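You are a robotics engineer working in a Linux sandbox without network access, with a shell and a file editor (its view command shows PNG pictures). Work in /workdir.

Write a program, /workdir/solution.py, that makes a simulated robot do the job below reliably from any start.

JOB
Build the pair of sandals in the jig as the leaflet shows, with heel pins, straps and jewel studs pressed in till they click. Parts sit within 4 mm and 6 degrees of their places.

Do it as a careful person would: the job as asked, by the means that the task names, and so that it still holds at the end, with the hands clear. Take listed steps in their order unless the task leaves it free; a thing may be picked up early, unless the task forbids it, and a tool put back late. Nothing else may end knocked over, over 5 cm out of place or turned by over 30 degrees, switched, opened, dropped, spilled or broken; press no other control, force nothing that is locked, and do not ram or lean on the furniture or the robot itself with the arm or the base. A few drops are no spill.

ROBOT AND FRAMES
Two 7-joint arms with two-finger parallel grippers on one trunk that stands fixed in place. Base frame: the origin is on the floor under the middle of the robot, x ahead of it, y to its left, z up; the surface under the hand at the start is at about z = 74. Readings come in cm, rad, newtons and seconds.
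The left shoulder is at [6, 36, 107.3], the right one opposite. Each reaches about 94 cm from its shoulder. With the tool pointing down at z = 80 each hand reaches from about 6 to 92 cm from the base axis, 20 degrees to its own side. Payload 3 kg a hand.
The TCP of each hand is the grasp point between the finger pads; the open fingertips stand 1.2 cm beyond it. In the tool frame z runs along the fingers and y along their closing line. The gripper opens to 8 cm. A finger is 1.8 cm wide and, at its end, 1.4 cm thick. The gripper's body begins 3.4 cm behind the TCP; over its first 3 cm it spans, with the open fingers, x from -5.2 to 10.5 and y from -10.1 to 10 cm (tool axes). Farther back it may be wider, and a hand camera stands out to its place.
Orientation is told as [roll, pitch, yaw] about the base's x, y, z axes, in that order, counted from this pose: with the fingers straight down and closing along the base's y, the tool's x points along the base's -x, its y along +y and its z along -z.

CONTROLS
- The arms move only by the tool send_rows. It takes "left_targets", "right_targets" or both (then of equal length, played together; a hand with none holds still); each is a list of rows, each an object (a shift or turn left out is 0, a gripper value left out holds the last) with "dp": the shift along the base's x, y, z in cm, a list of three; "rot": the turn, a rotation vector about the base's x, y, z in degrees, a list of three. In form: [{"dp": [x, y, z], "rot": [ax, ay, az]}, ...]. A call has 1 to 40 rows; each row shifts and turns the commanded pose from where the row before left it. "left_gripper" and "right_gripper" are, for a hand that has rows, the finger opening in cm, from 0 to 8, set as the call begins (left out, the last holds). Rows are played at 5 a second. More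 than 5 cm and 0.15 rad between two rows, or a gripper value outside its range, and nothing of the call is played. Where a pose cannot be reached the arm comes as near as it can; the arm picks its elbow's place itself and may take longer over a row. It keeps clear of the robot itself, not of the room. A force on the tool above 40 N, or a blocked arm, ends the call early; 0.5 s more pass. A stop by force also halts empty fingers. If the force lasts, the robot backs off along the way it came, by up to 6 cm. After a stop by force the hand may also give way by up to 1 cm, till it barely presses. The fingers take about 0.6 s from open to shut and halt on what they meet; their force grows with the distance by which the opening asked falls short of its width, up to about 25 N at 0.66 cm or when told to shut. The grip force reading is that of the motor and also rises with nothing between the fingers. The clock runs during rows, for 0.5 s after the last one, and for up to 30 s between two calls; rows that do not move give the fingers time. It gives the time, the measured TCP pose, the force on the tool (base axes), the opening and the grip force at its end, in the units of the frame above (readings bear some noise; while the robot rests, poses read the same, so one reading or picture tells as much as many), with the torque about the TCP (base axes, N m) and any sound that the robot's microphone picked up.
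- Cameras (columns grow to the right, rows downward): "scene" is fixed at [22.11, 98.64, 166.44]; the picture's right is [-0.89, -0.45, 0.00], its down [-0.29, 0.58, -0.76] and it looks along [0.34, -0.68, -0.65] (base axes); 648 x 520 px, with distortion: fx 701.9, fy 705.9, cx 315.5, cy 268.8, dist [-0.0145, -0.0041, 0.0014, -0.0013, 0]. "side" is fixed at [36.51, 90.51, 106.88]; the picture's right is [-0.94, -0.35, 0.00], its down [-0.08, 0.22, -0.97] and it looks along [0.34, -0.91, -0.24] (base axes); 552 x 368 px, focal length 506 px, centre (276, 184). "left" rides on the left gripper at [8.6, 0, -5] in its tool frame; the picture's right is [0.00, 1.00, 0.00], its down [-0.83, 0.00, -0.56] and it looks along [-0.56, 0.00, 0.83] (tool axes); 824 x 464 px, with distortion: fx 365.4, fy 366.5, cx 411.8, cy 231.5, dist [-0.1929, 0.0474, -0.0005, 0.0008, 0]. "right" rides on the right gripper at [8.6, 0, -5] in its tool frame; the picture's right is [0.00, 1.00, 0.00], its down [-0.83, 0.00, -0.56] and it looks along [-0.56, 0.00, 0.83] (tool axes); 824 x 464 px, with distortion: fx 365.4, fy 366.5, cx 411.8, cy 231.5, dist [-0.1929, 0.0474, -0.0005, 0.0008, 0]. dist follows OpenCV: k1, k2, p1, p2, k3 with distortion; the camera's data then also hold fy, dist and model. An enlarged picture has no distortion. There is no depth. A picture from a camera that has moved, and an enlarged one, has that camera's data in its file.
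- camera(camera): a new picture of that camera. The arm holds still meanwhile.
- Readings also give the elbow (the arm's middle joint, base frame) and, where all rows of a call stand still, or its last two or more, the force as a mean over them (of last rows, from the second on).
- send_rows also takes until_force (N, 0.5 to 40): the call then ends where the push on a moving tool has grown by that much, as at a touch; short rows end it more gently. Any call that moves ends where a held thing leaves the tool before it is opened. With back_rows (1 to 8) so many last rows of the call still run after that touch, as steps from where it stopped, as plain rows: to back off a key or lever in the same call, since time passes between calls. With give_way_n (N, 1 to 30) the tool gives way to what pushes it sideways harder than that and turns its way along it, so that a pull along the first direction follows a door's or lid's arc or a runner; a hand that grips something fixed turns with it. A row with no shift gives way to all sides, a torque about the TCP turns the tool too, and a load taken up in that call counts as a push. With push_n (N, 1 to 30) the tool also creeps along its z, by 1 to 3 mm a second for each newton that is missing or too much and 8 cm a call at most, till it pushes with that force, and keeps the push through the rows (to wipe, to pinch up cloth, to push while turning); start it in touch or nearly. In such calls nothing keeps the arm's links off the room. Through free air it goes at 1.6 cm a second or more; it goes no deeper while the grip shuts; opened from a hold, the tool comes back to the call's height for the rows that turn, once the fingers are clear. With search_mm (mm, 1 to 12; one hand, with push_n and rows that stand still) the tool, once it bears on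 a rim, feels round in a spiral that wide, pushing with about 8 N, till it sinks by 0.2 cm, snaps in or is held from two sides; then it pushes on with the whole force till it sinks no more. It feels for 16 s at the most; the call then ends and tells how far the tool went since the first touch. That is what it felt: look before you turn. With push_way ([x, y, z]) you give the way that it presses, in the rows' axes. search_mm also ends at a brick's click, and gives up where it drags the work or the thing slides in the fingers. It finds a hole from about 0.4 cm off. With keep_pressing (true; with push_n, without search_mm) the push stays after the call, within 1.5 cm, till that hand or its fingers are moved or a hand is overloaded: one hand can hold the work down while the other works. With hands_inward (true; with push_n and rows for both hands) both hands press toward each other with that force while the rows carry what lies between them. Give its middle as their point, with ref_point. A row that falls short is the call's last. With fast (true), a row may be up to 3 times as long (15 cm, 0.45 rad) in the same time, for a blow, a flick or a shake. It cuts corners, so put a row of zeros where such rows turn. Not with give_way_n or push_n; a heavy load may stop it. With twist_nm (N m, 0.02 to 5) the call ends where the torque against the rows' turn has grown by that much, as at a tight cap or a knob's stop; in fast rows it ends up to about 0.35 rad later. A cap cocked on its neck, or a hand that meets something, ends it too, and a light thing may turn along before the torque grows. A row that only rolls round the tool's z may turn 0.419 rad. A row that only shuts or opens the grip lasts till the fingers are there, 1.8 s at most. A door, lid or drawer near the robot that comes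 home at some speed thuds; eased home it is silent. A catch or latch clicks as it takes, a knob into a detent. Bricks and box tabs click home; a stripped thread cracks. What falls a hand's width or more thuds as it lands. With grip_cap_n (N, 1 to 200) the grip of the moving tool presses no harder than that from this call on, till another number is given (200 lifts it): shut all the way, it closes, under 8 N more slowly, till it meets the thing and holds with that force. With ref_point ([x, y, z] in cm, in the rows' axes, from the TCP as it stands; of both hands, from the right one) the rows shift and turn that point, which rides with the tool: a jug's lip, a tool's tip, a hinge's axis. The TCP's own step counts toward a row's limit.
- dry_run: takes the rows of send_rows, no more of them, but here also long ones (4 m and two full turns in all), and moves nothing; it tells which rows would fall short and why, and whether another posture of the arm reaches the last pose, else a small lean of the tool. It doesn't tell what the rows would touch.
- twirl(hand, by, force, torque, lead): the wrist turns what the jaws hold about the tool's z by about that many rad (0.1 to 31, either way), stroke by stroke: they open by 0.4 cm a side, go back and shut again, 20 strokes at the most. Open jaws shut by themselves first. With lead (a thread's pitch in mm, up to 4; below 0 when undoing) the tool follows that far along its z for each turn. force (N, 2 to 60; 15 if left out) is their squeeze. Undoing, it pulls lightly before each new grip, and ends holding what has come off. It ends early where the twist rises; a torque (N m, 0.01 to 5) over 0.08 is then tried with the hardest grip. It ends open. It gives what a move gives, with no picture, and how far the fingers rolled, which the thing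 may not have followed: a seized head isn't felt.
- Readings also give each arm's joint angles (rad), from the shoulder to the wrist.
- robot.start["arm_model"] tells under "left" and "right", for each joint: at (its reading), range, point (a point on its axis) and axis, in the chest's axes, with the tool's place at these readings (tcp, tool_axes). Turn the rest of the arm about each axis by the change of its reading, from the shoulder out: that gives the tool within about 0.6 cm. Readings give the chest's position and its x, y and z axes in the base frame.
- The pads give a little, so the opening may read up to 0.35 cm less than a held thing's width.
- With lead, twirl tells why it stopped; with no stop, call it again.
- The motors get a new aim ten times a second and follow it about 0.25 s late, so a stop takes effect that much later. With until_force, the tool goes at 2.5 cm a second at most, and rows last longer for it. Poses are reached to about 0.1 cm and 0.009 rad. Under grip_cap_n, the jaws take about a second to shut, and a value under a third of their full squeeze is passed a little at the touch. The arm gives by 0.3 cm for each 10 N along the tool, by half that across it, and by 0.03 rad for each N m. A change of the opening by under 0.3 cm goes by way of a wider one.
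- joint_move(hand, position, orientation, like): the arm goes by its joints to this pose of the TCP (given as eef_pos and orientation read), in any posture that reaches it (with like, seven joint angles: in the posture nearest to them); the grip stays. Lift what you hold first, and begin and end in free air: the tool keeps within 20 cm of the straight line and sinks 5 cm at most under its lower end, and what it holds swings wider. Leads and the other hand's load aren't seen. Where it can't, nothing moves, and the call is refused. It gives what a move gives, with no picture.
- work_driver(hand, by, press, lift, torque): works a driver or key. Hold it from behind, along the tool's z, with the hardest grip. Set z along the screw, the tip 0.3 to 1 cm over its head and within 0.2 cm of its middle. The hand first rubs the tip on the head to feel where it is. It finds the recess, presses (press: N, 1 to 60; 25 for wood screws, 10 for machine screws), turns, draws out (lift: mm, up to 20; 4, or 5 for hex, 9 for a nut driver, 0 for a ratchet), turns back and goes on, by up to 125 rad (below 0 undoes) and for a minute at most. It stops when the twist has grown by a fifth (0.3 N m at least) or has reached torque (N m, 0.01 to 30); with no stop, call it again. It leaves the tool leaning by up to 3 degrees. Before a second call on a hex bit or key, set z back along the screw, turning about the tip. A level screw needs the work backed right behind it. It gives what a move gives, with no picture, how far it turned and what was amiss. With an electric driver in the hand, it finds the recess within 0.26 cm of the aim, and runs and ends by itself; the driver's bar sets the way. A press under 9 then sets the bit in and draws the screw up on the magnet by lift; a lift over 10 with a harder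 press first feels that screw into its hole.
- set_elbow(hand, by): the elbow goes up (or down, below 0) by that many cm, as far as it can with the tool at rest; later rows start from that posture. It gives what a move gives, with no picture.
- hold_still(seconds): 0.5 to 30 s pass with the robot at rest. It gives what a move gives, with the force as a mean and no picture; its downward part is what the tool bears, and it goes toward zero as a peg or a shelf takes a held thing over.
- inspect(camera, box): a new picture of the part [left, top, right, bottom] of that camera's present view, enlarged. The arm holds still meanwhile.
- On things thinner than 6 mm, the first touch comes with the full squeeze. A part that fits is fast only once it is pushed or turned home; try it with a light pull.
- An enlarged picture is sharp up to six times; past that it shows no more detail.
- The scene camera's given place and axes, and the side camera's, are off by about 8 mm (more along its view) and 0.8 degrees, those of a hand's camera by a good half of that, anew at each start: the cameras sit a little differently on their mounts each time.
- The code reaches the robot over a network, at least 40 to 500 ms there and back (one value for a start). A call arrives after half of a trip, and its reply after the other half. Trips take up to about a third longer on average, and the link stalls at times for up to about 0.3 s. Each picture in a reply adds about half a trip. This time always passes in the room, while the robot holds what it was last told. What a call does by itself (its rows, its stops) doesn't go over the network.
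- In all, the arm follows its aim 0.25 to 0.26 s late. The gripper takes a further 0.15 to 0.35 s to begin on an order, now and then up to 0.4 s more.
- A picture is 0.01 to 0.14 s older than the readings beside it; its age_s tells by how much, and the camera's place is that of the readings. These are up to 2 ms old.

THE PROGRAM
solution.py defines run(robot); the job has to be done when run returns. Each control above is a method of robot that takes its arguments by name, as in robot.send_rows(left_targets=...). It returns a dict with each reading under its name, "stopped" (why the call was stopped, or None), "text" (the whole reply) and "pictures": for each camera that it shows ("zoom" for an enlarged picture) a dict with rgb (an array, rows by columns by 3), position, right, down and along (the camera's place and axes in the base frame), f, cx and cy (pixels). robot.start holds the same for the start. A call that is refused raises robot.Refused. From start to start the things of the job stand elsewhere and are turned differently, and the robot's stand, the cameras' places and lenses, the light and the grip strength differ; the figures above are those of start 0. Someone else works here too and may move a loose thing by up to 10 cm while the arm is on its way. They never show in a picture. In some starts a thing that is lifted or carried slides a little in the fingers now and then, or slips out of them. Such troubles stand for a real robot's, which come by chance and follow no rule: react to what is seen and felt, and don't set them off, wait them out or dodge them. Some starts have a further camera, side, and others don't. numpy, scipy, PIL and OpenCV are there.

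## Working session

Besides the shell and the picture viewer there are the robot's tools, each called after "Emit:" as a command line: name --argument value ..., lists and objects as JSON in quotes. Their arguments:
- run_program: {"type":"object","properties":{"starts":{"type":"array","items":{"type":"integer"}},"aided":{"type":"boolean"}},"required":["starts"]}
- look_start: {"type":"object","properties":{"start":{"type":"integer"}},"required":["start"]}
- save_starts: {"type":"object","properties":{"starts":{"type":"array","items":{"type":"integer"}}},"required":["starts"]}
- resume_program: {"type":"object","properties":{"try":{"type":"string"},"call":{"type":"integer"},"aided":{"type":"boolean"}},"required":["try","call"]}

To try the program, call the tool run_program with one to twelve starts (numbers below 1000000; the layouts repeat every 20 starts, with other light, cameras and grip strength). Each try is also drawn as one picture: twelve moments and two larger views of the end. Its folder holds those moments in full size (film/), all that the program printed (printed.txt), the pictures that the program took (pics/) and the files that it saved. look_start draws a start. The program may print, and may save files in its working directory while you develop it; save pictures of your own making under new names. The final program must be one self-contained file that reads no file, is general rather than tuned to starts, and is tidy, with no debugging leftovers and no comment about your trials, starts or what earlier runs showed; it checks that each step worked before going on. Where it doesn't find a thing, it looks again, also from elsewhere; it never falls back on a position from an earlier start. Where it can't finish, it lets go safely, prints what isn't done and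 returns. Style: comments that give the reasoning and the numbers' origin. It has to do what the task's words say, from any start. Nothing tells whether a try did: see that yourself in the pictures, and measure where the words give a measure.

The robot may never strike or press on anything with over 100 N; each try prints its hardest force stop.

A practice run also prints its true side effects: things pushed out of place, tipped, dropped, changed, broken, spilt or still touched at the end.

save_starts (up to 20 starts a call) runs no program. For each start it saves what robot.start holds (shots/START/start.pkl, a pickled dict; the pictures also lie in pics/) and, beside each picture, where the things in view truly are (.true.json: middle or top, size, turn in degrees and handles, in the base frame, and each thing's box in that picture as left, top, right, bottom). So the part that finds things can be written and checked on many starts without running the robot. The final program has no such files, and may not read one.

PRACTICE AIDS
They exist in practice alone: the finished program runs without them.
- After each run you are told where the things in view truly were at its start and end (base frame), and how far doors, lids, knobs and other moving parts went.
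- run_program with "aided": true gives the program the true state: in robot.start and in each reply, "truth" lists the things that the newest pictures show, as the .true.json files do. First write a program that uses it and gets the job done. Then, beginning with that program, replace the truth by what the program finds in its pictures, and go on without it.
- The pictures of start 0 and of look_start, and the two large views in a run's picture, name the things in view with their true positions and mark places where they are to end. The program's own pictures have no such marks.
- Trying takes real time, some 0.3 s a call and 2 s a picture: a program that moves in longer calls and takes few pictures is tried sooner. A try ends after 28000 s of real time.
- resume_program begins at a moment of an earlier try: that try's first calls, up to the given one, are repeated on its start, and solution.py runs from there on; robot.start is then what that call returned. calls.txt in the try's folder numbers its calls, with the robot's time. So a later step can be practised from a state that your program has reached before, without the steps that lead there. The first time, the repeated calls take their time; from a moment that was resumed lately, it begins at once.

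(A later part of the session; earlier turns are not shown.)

```bash
cd /workdir; wc -l src/*.py; cat devcfg.json; ls tools; ls runs | tail -20
```

```text
   210 src/a_base.py
   173 src/b_models.py
   340 src/c_vision.py
   426 src/d_search.py
   381 src/e_arm.py
   504 src/f_plan.py
   219 src/g_cell.py
   351 src/h_work.py
   283 src/i_job.py
  2887 total
{"setbacks":12,"verbose":1,"fits":1,"seconds":5400}
ba.py
build.py
code1.py
dev.py
e_prec.py
ed.py
fin.py
fstat.py
grid.py
lg.sh
m_big.py
m_small.py
m_small2.py
mont.py
moved.py
ov.py
sfit.py
st_h.py
st_ins.py
st_seat.py
t1.py
t2.py
t3.py
t4.py
t5.py
t6.py
t7.py
t8.py
t9.py
t_a.py
t_bm.py
t_c.py
t_cal.py
t_cast.py
t_clut.py
t_clut2.py
t_col.py
t_col2.py
t_dbg.py
t_det.py
t_g.py
t_ik.py
t_joint.py
t_leaf.py
t_map.py
t_off.py
t_one.py
t_opt.py
t_plan.py
t_prof.py
t_reach.py
t_s.py
t_sh.py
t_shove.py
t_show.py
t_why.py
truth.py
x_dev.py
x_survey.py
xlib.py
027_start137
027_start138
027_start146
027_start151
027_start154
028_start137
028_start145
028_start151
028_start154
028_start157
028_start158
028_start167
029_start137
029_start163
029_start165
029_start171
029_start177
029_start178
029_start197
030_start163
```

```bash
cd /workdir; cat src/f_plan.py
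```

```text
# ---------------------------------------------------------------- ways to hold a part

def on_arch(x, height, y=0):
    return np.array([x, y, arch_height(x) + height])


def plate_pinches(side, thickness, inset):
    middle = thickness / 2
    return [(on_arch(1.7, middle), Y, 5.57 - 2 * inset, 0), (on_arch(0.2, middle), Y, 5.54 - 2 * inset, 0.5),
            (on_arch(6.2, middle, 0.52 * side), turn(Z, 4 * side) @ Y, 5.4 - 2 * inset, 1.5)] + [
        (on_arch(x, middle, y * side), Z, thickness, 2) for x, y in ((-2.1, 0), (13.8, 3.1), (13.8, -3.1))]


def strap_pinches(name):
    arch, band = ARCH[name], BAND[name]
    shoulders = [((0, side * (y - 0.1), z), X, band, 1.2) for y, z in (arch[:4] + arch[1:] - [0, 0.15]) / 2 for side in (1, -1)]
    legs = [((band / 2 - 0.5, side * (arch[1, 0] - 0.15), arch[1, 1]), Y, 0.3, 2) for side in (1, -1)]
    return [((0, 0, arch[1, 1]), Y, 2 * arch[1, 0], 0), ((0, 0, arch[-1, 1] - 0.13), X, band, 0.5),
            ((band / 2 - 0.5, 0, arch[-1, 1] - 0.13), Z, 0.25, 1.5)] + shoulders + legs


def rim_pinches(outline, z, cost):
    """Across a roundish outline at any heading; friction holds it best where the two contacts lie most nearly opposite."""
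    pinches = []
    for axis in (turn(Z, heading) @ X for heading in (0, 22, 45, 68, 90, 112, 135, 158)):
        extent = outline @ axis[:2]
        a, b = (outline[np.abs(extent - end) < 0.02].mean(axis=0) for end in (extent.min(), extent.max()))
        pinches.append(((*(a + b) / 2, z), axis, np.ptp(extent), cost + angle(b - a, axis[:2]) / 15))
    return pinches


def peg_pinches(z, cost):
    """Across both pegs, or on one of them from any side."""
    return [((0, 0, z), X, 3.0, cost)] + [((x, 0, z + 0.1), turn(Z, side * heading) @ Y, 0.6, cost + 1.5)
                                          for x, side in ((-1.2, 1), (1.2, -1)) for heading in (-50, -25, 0, 25, 50)]


# Pairs of faces or edges that lie opposite each other: the point between them, the closing line, the
# width, and a cost that is higher where the hold is less sure.
PINCHES = {
    "heel tip": rim_pinches(heel_outline(1, 1), 0.36, 0.4) + peg_pinches(1.25, 0) + [((0, 1.15, 0.3), Z, 0.6, 2)],
    "heel": rim_pinches(heel_outline(1.18, 1.42), 3.3, 0) + peg_pinches(3.9, 1) + [
        ((0, 0, 0.9), Y, 4.0, 2), ((0, 1.2, 1.7), Z, 3.4, 2)],
    "left sole": plate_pinches(1, 0.6, 0), "right sole": plate_pinches(-1, 0.6, 0),
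    "left footbed": plate_pinches(1, 0.5, 0.05), "right footbed": plate_pinches(-1, 0.5, 0.05),
    "shank": [(on_arch(x, 0.08), Y, 1.5, cost) for x, cost in ((1.8, 0), (0, 0.3), (-1.3, 0.8), (3.3, 0.8), (4.9, 1), (7.2, 1.2))] + [
        (on_arch(x, 0.08, y), axis, 0.16, 1.2) for x, axis in ((-0.8, Z), (4.9, turn(Y, 32) @ Z), (7.2, turn(Y, 32) @ Z))
        for y in (-0.2, 0.2)],
    "pin": [((0, 0, 0.16), Y, 3.38, 0), ((0, 0, -1.9), Y, 0.5, 0.8), ((0, 0, -3.2), Y, 0.5, 1.2), ((1.2, 0, 0.21), Z, 0.42, 1.2)],
    "tall strap": strap_pinches("tall strap"), "low strap": strap_pinches("low strap"),
    "stud": [((0, 0, 0.3), Y, 2.0, 0), ((0, 0, -0.35), Y, 0.44, 1.5), ((0, 0, 0.22), Z, 1.61, 2)],
}
# Where on the pad a pinch may lie (tool x, z): the grooves cross at z = 0.38, the pad ends at 1.25.
PAD_SPOTS = ((0, 0.38), (0, 0.75), (0, 0.95), (0, 1.1), (0.5, 0.9), (-0.5, 0.9))
# Left between a pad and the part on the way in: a few times the error of the part's measured place, or less where
# there is no room. The hand comes in along its fingers for the last few cm.
GAP, TIGHT, RUN_IN = 0.5, 0.22, 2.5

Hold = collections.namedtuple("Hold", "cost arm number grip width opening tool joints square")
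Plan = collections.namedtuple("Plan", "cost pick put meeting")


def inside(solids, points, margin):
    """Which points lie in one of these convex solids, or within a margin of it."""
    hit = np.zeros(points.shape[:-1], bool)
    for solid in solids:
        corners = solid.reshape(-1, 3)
        near = np.ones_like(hit)
        for values, low, high in zip(np.moveaxis(points, -1, 0), corners.min(axis=0), corners.max(axis=0)):
            near &= (values > low - margin) & (values < high + margin)
        if near.any():
            planes = ConvexHull(corners).equations
            hit[near] |= (points[near] @ planes[:, :3].T + planes[:, 3]).max(axis=1) < margin
    return hit


def clashes(points, widths):
    """For a part's points in many tool frames: whether it is in the way of the hand, shut on it or coming in open."""
    beyond = np.where([False, True, False], np.abs(points) - widths[:, None, None] / 2, points)
    which, near = np.nonzero((np.abs(beyond[..., 0]) < 1.3) & (beyond[..., 1] > 0) & (beyond[..., 2] < 1.5))
    beyond, gaps = beyond[which, near], np.minimum(GAP, 4 - widths[which, None] / 2)
    hit = inside([PAD, BACKING, SHAFT], beyond - 0.1 * Y, 0)
    hit |= inside([PAD, BACKING, SHAFT], beyond - gaps * Y + np.multiply.outer([0, 1, RUN_IN], Z)[:, None], 0.15).any(axis=0)
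    return inside(BODY, points, 0.25).any(axis=1) | (np.bincount(which[hit], minlength=len(points)) > 0)


def pinch_frame(point, axis):
    """A pose of the tool with its TCP at a point and its closing line along an axis."""
    first = -Z if abs(axis[2]) < 0.5 else unit(np.cross(axis, Y))
    return pose(point, np.c_[np.cross(axis, first), axis, first])


def spot_cost(shape, x, z):
    """A hold near the pad's edge is less sure, the more so with a long part, whose weight wrings it out."""
    return max(1, shape.radius / 4) * (np.interp(z, (0.38, 0.75, 0.95, 1.1), (0, 0.1, 0.25, 0.55)) + np.abs(x))


def seen_from(tools, shape):
    """Some 600 of a part's points in each of these tool frames."""
    return placed(np.float32(np.linalg.inv(tools)), np.float32(shape.points[::1 + len(shape.points) // 600]))


def levelled(shape, at):
    """A round part's pose, spun so that its y axis is level."""
    spun = shape.symmetry == ROUND and abs(at[2, 2]) < 0.999
    return at @ pose(rotation=turn(Z, np.degrees(np.arctan2(at[2, 1], at[2, 0])) * spun))


@functools.lru_cache(None)
def square_grips(name):
    """Each of a part's pinches from every side from which the hand gets at it."""
    shape, found, turns = SHAPES[name], [], np.arange(0, 360, 9)
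    for point, axis, width, cost in PINCHES[name]:
        flips = (1, -1) if shape.symmetry == 1 or point[1] or axis[2] else (1,)       # else a spin does the same
        for flip, (x, z) in itertools.product(flips, PAD_SPOTS):
            tools = pinch_frame(point, flip * axis) @ many_poses(rotations=many_turns("Y", turns)) @ pose((-x, 0, -z))
            widths, costs = np.full(len(tools), width), cost + spot_cost(shape, x, z) + 0.15 * (turns % 90 > 0)
            found += itertools.compress(zip(tools, widths, costs, tools), ~clashes(seen_from(tools, shape), widths))
    return Grips(shape, found)


def skewed_poses(shape, frames, widths, draws):
    """Tools, their square counterparts and costs, from rows of six numbers between 0 and 1.

    They are skewed by up to 28 degrees, which rubber pads still hold. The skew takes one contact toward the pad's edge,
    so the hand goes on by that much.
    """
    spin, before, after, skew, aside, inward = (draws * (shape.symmetry, 360, 360, 28, 2, 1)).T
    frames = many_poses(rotations=many_turns("Z", np.floor(spin) * 360 / shape.symmetry)) @ frames
    tilts = many_turns("YZY", before - after, skew, after)
    lead = np.minimum(widths[:, None] / 2 * np.abs(tilts[:, 1]), (0.5, 0, 0.7))
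    x, z = (aside - 1) * (0.5 - lead[:, 0]), 1.1 - 0.72 * inward ** 2
    spots = many_poses(np.c_[-x, 0 * x, lead[:, 2] - z])
    tools, squares = (frames @ many_poses(rotations=turns) @ spots for turns in (tilts, many_turns("Y", before)))
    return tools, squares, spot_cost(shape, x, z) + skew / 15


def centred(tools, widths, shape):
    """Skewed pads meet whatever of a part stands out farthest between them: the tools and widths for that, and the clashes."""
    points = seen_from(tools, shape)
    between = (np.abs(points[..., 1]) < widths[:, None] / 2 + 0.9) & inside([PAD], points * (1, 0, 1) + 0.5 * Y, 0)
    low, high = (way * np.where(between, way * points[..., 1], 0).max(axis=1) for way in (-1, 1))
    middles, widths = np.outer(low + high, Y) / 2, np.maximum(high - low, widths)
    return tools @ many_poses(middles), widths, clashes(points - np.float32(middles[:, None]), widths) | (widths > 7.5)


def best_of_each(kinds, lacks, count):
    """The indices of the least lacks, about so many in all, shared evenly among the kinds."""
    order = np.argsort(lacks, kind="stable")
    return np.concatenate([order[kinds[order] == kind][:count // (kinds.max() + 1)] for kind in np.unique(kinds)])


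def skewed_grips(part, ground, arms, rounds=14):
    """Grips for a part that lies where the hand can't be set square to any pinch.

    Few fit there, so they are drawn at random, and each round draws anew near those that lacked least room and reach.
    """
    shape, at, random, found = part.shape, levelled(part.shape, part.at), np.random.default_rng(0), []
    pinches = [(pinch_frame(point, flip * axis), *rest) for point, axis, *rest in PINCHES[part.name] for flip in (1, -1)]
    frames, widths, costs = (np.array(column) for column in zip(*pinches))
    kinds, draws = random.integers(len(pinches), size=40000), random.random((40000, 6))
    for _ in range(rounds):
        tools, squares, extras = skewed_poses(shape, frames[kinds], widths[kinds], draws)
        reach = np.max([arm.reach_left(at @ tools) for arm in arms], axis=0)
        lacks = np.maximum(0.4 - reach, 0) / 3 + np.maximum(angle((at @ tools)[:, :3, 2], -Z) - 65, 0) / 20
        kept = best_of_each(kinds, lacks, 3000)
        tools, sizes, clashing = centred(tools[kept], widths[kinds[kept]], shape)
        lacks = lacks[kept] + np.clip(-headroom(ground, at @ tools, sizes + 2 * TIGHT), 0, 1.5) + 0.5 * clashing
        strays = sizes - widths[kinds[kept]]        # where the pads meet something else first, the part may be squeezed out
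        extras = (extras + costs[kinds])[kept] + strays + 6 * np.maximum(strays - 0.5, 0)
        found += itertools.compress(zip(tools, sizes, extras, squares[kept]), lacks == 0)
        if len(found) > 1000:
            break
        parents = np.repeat(kept[best_of_each(kinds[kept], lacks, 400)], 8)
        spreads = np.outer(random.choice((0.1, 0.3, 1), len(parents)), (0.05, 0.04, 0.15, 0.3, 0.5, 0.3))
        kinds, draws = kinds[parents], draws[parents] + spreads * random.normal(size=spreads.shape)
        draws[:, 3:] = draws[:, 3:].clip(0, 1)
    return Grips(shape, found)


class Grips:
    """Ways to hold one kind of part: the tool's pose in the part's frame, the width, a cost, and that pose once more
    as it will be if the part turns square to the pads while they close."""

    def __init__(self, shape, found):
        self.shape = shape
        self.tools, self.squares = (np.reshape([grip[column] for grip in found], (-1, 4, 4)) for column in (0, 3))
        self.widths, self.costs = (np.array([grip[column] for grip in found]) for column in (1, 2))

    def holds(self, at, ground, arms, lifts=(0,), among=None, upright=1.0):
        """For each arm and grip, the cheapest way to have the hand on a part in this pose.

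        The part may be held up to a lift above that pose. A leaning hand costs more, by the factor
        upright, and so does a tight spot.
        """
        among = np.arange(len(self.tools)) if among is None else among
        parts = levelled(self.shape, at) @ np.array(spins(self.shape))
        tools, numbers = (parts[:, None] @ self.tools[among]).reshape(-1, 4, 4), np.tile(among, len(parts))
        lean, roll = angle(tools[:, :3, 2], -Z), np.abs(90 - angle(tools[:, :3, 1], Z))
        costs = upright * ((lean / 45) ** 2 + (roll / 25) ** 2)
        room = np.where((lean < 70) & (roll < 50) & np.any([arm.may_reach(tools) for arm in arms], axis=0), np.inf, -np.inf)
        for gap, back in ((TIGHT, 0), (0, 0), (TIGHT, RUN_IN / 2), (TIGHT, RUN_IN)):
            left = room >= -max(lifts)
            tools, numbers, costs = tools[left], numbers[left], costs[left]
            room = np.minimum(room[left], headroom(ground, tools @ pose(-back * Z), self.widths[numbers] + 2 * gap))
        lift = np.r_[lifts, 0][np.searchsorted(lifts, -room)]
        tools, numbers, costs, lift = (column[room >= -max(lifts)] for column in (tools, numbers, costs, lift))
        tools[:, 2, 3] += lift
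        wide = np.minimum(self.widths[numbers] + 2 * GAP, 8)
        tight = np.minimum(finger_room(ground, tools, wide, 0.2), finger_room(ground, tools @ pose(-1.5 * Z), wide, 0.2)) < -0.01
        openings = np.where(tight, self.widths[numbers] + 2 * TIGHT, wide)
        costs += 0.8 * tight + 0.5 * (lift - lifts[0]) / max(*lifts, 0.1)
        for margin, cost in ((0.35, 0.8), (0.7, 0.4), (1.2, 0.2)):
            costs += cost * (headroom(ground, tools, openings, margin) < -0.01)
        result = {}
        for arm in arms if len(tools) else []:
            joints, strain = arm.solve(tools, ground)
            total = costs + strain
            for i in np.argsort(-total):
                if np.isfinite(total[i]):
                    n = numbers[i]
                    result[arm, n] = Hold(total[i], arm, n, self.tools[n], self.widths[n], openings[i], tools[i], joints[i],
                                          self.squares[n])
        return result

    def cheapest(self, holds, arm, most):
        """An arm's cheapest holds; of grips that differ only in the spot on the pad, two are enough."""
        kept = []
        for hold in sorted((h for h in holds.values() if h.arm is arm), key=lambda h: h.cost + self.costs[h.number]):
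            alike = [k for k in kept if np.allclose(k.grip[:3, :3], hold.grip[:3, :3]) and np.abs(k.grip - hold.grip).max() < 0.8]
            kept += [hold] * (len(alike) < 2)
            if len(kept) == most:
                break
        return kept

    def plans(self, picks, puts):
        """Plans in which one hand does it all; the less its wrist has to turn, the better."""
        return [Plan(self.costs[pick.number] + pick.cost + put.cost + 0.1 * abs(pick.joints[6] - put.joints[6])
                     + 0.05 * abs(pick.joints[6] - pick.arm.read("joint angles")[6]), pick, put, None)
                for key, pick in picks.items() for put in [puts.get(key)] if put]

    def handovers(self, picks, puts, giver, taker, ground):
        """Plans in which one hand picks the part up and the other takes it over in the air."""
        takes = [(put, spin @ put.grip) for put in self.cheapest(puts, taker, 24) for spin in spins(self.shape, 45)]
        pairs = [(self.costs[pick.number] + pick.cost + self.costs[put.number] + put.cost
                  + (1 + pick.grip[:3, 2] @ grip[:3, 2]) / 2, pick, put._replace(grip=grip))
                 for pick in self.cheapest(picks, giver, 60) for put, grip in takes]
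        plans = []
        for cost, pick, put in sorted(pairs, key=lambda pair: pair[0]):
            if len(plans) < 8 and hands_fit(pick, put):
                strain, meeting = best_meeting(pick, put, ground)
                plans += [Plan(cost + strain, pick, put, meeting)] * bool(np.isfinite(strain))
        return plans


def hands_fit(one, other):
    """Whether two hands can be on one part at once, open and come away."""
    relative = inverse(one.grip) @ other.grip
    if one.grip[:3, 2] @ other.grip[:3, 2] > 0.2 or inside(BODY, apply(relative, BODY_POINTS), 1.5).any():
        return False
    finger = np.r_[PAD_POINTS, SHAFT_POINTS]
    for own, others in ((0, GAP), (0, 0), (GAP, 0)):
        fingers = apply(relative, np.vstack([(finger + (other.width / 2 + others) * Y) * [1, side, 1] for side in (1, -1)]))
        solids = finger_solids(one.width + 2 * own)
        for away in (np.zeros(3), 1.5 * (Z if own else -relative[:3, 2])):
            if inside(solids, fingers + away, 0.25).any() or inside(BODY, fingers + away, 0.8).any():
                return False
    return not inside(solids, apply(relative, BODY_POINTS), 0.8).any()


def best_meeting(one, other, ground):
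    """The part's pose, low over the free strip before the jig, that strains the two arms least."""
    turns = Rotation.random(700, random_state=0).as_matrix()
    meetings = np.array([pose((-7, 0, height), rotation) for rotation in turns for height in (13, 19)])
    strain = 0.03 * meetings[:, 2, 3]
    for hold in (one, other):       # each hand comes from its own side, and not from below
        along = (meetings @ hold.grip)[:, :3, 2]
        fine = (along[:, 2] < 0.25) & (along[:, 1] * SIDE[hold.arm.hand] < 0.2) & (along[:, 0] > -0.4)
        meetings, strain = meetings[fine], strain[fine]
    for hold in (one, other) * (len(meetings) > 0):
        tools = meetings @ hold.grip
        strain = strain + hold.arm.solve(tools, ground)[1] + 0.5 * (1 + tools[:, 2, 2])
        strain[np.minimum(headroom(ground, tools, 8, 1.5), headroom(ground, tools @ pose(-10 * Z), 8, 1.5)) < 1] = np.inf
    return min(zip(strain, meetings), key=lambda found: found[0], default=(np.inf, None))


# ---------------------------------------------------------------- where the parts belong

Step = collections.namedtuple("Step", "name support offset entry guide lifts")
# The leaflet's order. offset: the part's place on its support. entry: how far above it the two first touch.
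# guide: how much deeper it has to go for the tapered pegs or tabs to be surely in their holes; let go there, it slides
# in by itself. lifts: from how high it may be let go, where the fingers can't go all the way. The pin is let go before
# it starts to rub, 2.85 cm up: from there on it would lift the whole stack if the hand gave way.
STEPS = [
    Step("heel tip", None, (0, 0, 0), 0.3, 0.2, (0, 0.1, 0.18)),
    Step("heel", "heel tip", (0, 0, 0.6), 1.2, 0.22, (0,)),
    Step("{} sole", "heel", (0, 0, 3.4), 1.03, 0.2, (0, 0.2)),
    Step("shank", "{} sole", (0, 0, 0.4), 0.63, 0.3, (0.2, 0.3, 0.4, 0.5)),
    Step("{} footbed", "{} sole", (0, 0, 0.6), 0.45, 0.25, (0, 0.1, 0.2)),
    Step("pin", "{} footbed", (0, 0, 0.5), 4.73, 0.7, (3.15,)),
    Step("tall strap", "{} footbed", (SLOTS["tall strap"][0], 0, -3.5), 0.92, 0.2, (0, 0.2)),
    Step("low strap", "{} footbed", (SLOTS["low strap"][0], 0, -3.5), 0.92, 0.2, (0, 0.2)),
    Step("stud", "tall strap", (0, 0, 4.6), 0.58, 0.2, (0, 0.1)),
]
SNAPS = ("pin", "tall strap", "low strap", "stud")


class Seat:
    """The place of one part in one sandal, and the part that has been put there."""

    def __init__(self, step, side, seats):
        self.name, self.side, self.step, self.part = step.name.format(side), side, step, None
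        self.earlier, self.usual, self.resets = list(seats), None, 0
        self.jig = pose()       # how the nest looks shifted from close by
        self.support = next((s for s in seats if s.side == side and s.name == str(step.support).format(side)), None)
        self.nominal = (self.support.nominal if self.support else pose((0, NEST * SIDE[side], JIG_TOP))) @ pose(step.offset)

    def __str__(self):
        return f"{self.name} of the {self.side} sandal"

    def pose(self):
        """Level and at its own height, but shifted and turned with its support as that really lies."""
        if not self.support:
            return self.jig @ self.nominal
        x, y, _ = apply(self.support.part.at, self.step.offset)
        heading = twin(self.support.part.shape, self.support.part.at, self.nominal)[:, 0]
        if self.name.endswith("sole"):         # the toe goes between the jig's stops, 13 cm ahead
            heading = (13, self.nominal[1, 3] - y)
        return pose((x, y, self.nominal[2, 3]), turn(Z, np.degrees(np.arctan2(heading[1], heading[0]))))

    def usual_holds(self, bare, arms):
        """The best few holds with which it will be filled, once the parts before it are in place."""
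        if self.usual is None:
            grips, ground = square_grips(self.name), bare.bearing([Part(seat.name, seat.nominal) for seat in self.earlier])
            holds = grips.holds(self.nominal, ground, arms, self.step.lifts, upright=3)
            self.usual = {(arm, hold.number): hold for arm in arms for hold in grips.cheapest(holds, arm, 40)}
        return self.usual

    def is_next(self):
        return not self.part and (not self.support or self.support.part)

    def error(self, part):
        """How far a part's corners lie beside this seat at the most, and how far above it."""
        moved = apply(part.at, part.shape.hull) - apply(twin(part.shape, self.pose(), part.at), part.shape.hull)
        return np.linalg.norm(moved[:, :2], axis=1).max(), moved[:, 2].max()

    def takes(self, part):
        """Whether a part stands in this seat's holes, if not all the way down. A pin can't stand anywhere else."""
        beside, above = self.error(part)
        play = 1.2 if self.name == "pin" else 0.35 + 0.12 * above
        return part.name == self.name and beside < play and above < self.step.entry + 0.1


# ---------------------------------------------------------------- laying a part aside

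# Bare table before the racks, for the left hand; those on the other side and before the jig come last.
STRIP = [(x, y) for ys in ((17, 24, 31, 38, 45, 10), (-17, -10, -24, 3, -4, -31)) for x in (-9, -13) for y in ys]
BARE_TABLE = Ground([])
SPARE = 3       # cm kept free round a part that is laid there, for the fingers that will fetch it


def table_stances(part):
    """How a part may be laid down, with a cost: as nearly upright as it will rest, or as it lies now."""
    resting = STANCES[part.name][0 if stable(part.shape, -Z) else 1:]
    best = max(resting, key=lambda stance: stance[2, 2])
    same = max(resting, key=lambda stance: max((spin[:3, :3] @ stance[2]) @ part.at[2, :3] for spin in spins(part.shape)))
    return [(0, best)] + [(3, same)] * (same is not best)


def lying(shape, stance, heading, x, y):
    """The pose of a part that rests on the table in a stance, with its middle over a spot."""
    rotation = turn(Z, heading) @ stance
    middle = rotation @ shape.centre
    return pose((x - middle[0], y - middle[1], -(shape.hull @ rotation[2]).min()), rotation)


def table_spots(part, ground, hand):
    """For each stance and heading, a pose on the bare table on a hand's side, with its cost."""
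    for (extra, stance), heading in itertools.product(table_stances(part), range(-150, 181, 30)):
        for number, (x, y) in enumerate(STRIP):
            at = lying(part.shape, stance, heading, x, y * SIDE[hand])
            points = apply(at, part.shape.points)
            if points[:, 0].min() > TABLE_EDGE + 2 and ground.at(points, SPARE).max() == 0:
                yield extra + 0.02 * number, at
                break


# ---------------------------------------------------------------- shoving a part out of a corner

Shove = collections.namedtuple("Shove", "cost arm start travel opening")
# The shut fingers or one of the open ones: the opening, and the middle of the tip that shoves.
SHOVERS = ((0, (0, 0, FINGERTIP)), (8, (0, 4.6, FINGERTIP)), (8, (0, -4.6, FINGERTIP)))


def usable_turns(part, ground, arm, opening, fingertip):
    """Turns of the hand, drawn at random, with which the arm can get a fingertip down to a part."""
    random, count = np.random.default_rng(0), 100000
    tools = many_poses(rotations=many_turns("ZYZ", random.random((count, 3)) * (360, 62, 360)) @ TOOL_DOWN)
    points = part.points()
    tools[:, :3, 3] = points[random.integers(len(points), size=count)] + Z - tools[:, :3, :3] @ fingertip
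    tools = tools[arm.may_reach(tools)][:12000]
    tools = tools[room_under(ground, tools, BODY_POINTS, 0.1) > 0][:3000]
    return tools[np.isfinite(arm.solve(tools, ground)[1]), :3, :3] if len(tools) else []


def first_touches(part, way, ground, arm, turns, opening, fingertip):
    """Poses, drawn at random, from which a fingertip meets a part within 3 cm of going one way, and their costs.

    The hand is as low as it can be. The less it leans, the lower it meets the part, and the nearer to its middle, the better.
    """
    random, count = np.random.default_rng(0), 8000
    tools = many_poses(rotations=turns[random.integers(len(turns), size=count)])
    middle = apply(part.at, part.shape.middle)
    back, beside = random.uniform(-1, 1.8 - ((part.points() - middle) @ way).min(), count), random.uniform(-1.6, 1.6, count)
    tools[:, :3, 3] = middle - np.outer(back, way) + np.outer(beside, np.cross(Z, way)) - tools[:, :3, :3] @ fingertip
    kept = np.nonzero(arm.may_reach(shifted(pose(), Z) @ tools))[0][:1500]
    tools, beside, alone = tools[kept], beside[kept], BARE_TABLE.bearing([part])
    tools[:, 2, 3] -= headroom(ground.bearing([part]), tools, opening, 0.1)
    bites = -np.array([finger_room(alone, pose(distance * way) @ tools, opening) for distance in (1, 2, 3)])
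    height = (tools[:, :3, :3] @ fingertip + tools[:, :3, 3])[:, 2] - part.points()[:, 2].min()
    costs = (angle(tools[:, :3, 2], -Z) / 45) ** 2 + np.abs(beside) + height
    fine = (bites.max(axis=0) > 0.4) & (height < 1.5)
    return tools[fine], costs[fine]


def ease_of_picking(part, at, ground, arms):
    """What it would cost to pick a part up from about this pose; the more ways there are, the better."""
    for skewed in (False, True):
        grips = skewed_grips(Part(part.name, at), ground, arms, 1) if skewed else square_grips(part.name)
        costs = [hold.cost + grips.costs[hold.number] for hold in grips.holds(at, ground, arms).values()]
        if costs:
            return np.median(sorted(costs)[:9]) + 4 / len(costs)
    return 20 + np.linalg.norm(at[:2, 3] - (STRIP[1][0], STRIP[1][1] * np.sign(at[1, 3])))      # at least nearer to the free strip


def free_travel(part, way, ground):
    """How many cm, up to 11, a part can slide one way before it meets something or nears the table's edge."""
    points = part.points()
    for distance in range(11):
        moved = points + (distance + 1) * way
        if (ground.at(moved, 0.1) > moved[:, 2] + 0.15).any() or moved[:, 0].min() < TABLE_EDGE + 4:
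            return distance
    return 11


def shoves(part, ground, arms):
    """Ways to shove a part along what it lies on to a better place, best first."""
    found = []
    shovers = [(arm, usable_turns(part, ground, arm, *shover), *shover) for arm in arms for shover in SHOVERS]
    for heading, (arm, turns, opening, fingertip) in itertools.product(range(0, 360, 20), shovers):
        way, tools = turn(Z, heading) @ X, None
        for distance in range(1, 1 + free_travel(part, way, ground) * bool(len(turns))):
            if tools is None:
                tools, costs = first_touches(part, way, ground, arm, turns, opening, fingertip)
            free = headroom(ground, pose((distance + 1) * way) @ tools, opening, 0.1) > -0.02
            tools, costs = tools[free], costs[free]
            if distance in (3, 7, 11) and len(tools):
                total = costs + np.maximum(*(arm.solve(pose(d * way) @ tools, ground)[1] for d in (0, distance + 1)))
                total += 0.7 * (headroom(ground, tools, opening, 0.6) < -0.02) + 0.08 * distance
                found.append(Shove(total.min(), arm, tools[total.argmin()], (distance + 1) * way, opening))
    onward = functools.lru_cache(None)(lambda *travel: ease_of_picking(part, shifted(part.at, travel - unit(travel)), ground, arms))
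    now = ease_of_picking(part, part.at, ground, arms)
    rated = [shove._replace(cost=shove.cost + onward(*shove.travel)) for shove in found
             if np.isfinite(shove.cost) and onward(*shove.travel) < now - 0.5]
    return sorted(rated, key=lambda shove: shove.cost)


# ---------------------------------------------------------------- raking a part in from beyond reach

Stroke = collections.namedtuple("Stroke", "cost rake plan travel")
TOE = on_arch(SOLE[-1, 0], 0)


def raking_poses(part, rake, ground):
    """Poses of a sole or footbed whose toe is tilted down behind a part, with a cost, and the stroke toward the robot.

    From a tilt of 30 degrees on, the underside pushes the part along rather than down. The toe keeps 0.4 cm clear.
    """
    middle, top, covered = apply(part.at, part.shape.middle), part.points()[:, 2].max(), ground.bearing([part])
    for heading in range(-45, 46, 15):
        way = turn(Z, heading) @ X
        travel = -way * free_travel(part, -way, ground)
        for tilt, beyond, beside in itertools.product((45, 37, 30), (4.5, 3, 1.8), (0, -1.5, 1.5)) if travel[0] < -3 else ():
            at = pose(middle + beyond * way + beside * np.cross(Z, way), turn(Z, heading) @ turn(Y, tilt)) @ pose(-TOE)
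            points = apply(at, rake.shape.points)
            rise = Z * (0.4 - (points[:, 2] - covered.at(points, 0.2)).min())
            swept = points + rise + np.outer(np.linspace(0, 1, 6), travel)[:, None]
            if swept[..., 2].min() < top - 0.5 and (swept[..., 2] > ground.at(swept, 1.1) + 0.2).all():
                yield (45 - tilt) / 10 + abs(beside) / 2 + swept[..., 2].min() + travel[0] / 3, shifted(at, rise), travel


def strokes(part, rake, ground, arms):
    """Ways to pick up a sole or footbed and draw a part nearer with it."""
    grips, covered, found = square_grips(rake.name), ground.bearing([part]), []
    picks = grips.holds(rake.at, covered, arms)
    among = np.unique([number for _, number in picks]).astype(int)
    for cost, at, travel in sorted(raking_poses(part, rake, ground), key=lambda found: found[0])[:40 * bool(picks)]:
        starts = grips.holds(at, covered, arms, among=among)
        ends = grips.holds(shifted(at, travel), ground, arms, among=among) if starts else {}
        plans = grips.plans(picks, {key: hold for key, hold in starts.items() if key in ends})
        found += [Stroke(cost + plan.cost, rake, plan, travel) for plan in sorted(plans, key=lambda plan: plan.cost)[:1]]
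    return found
```

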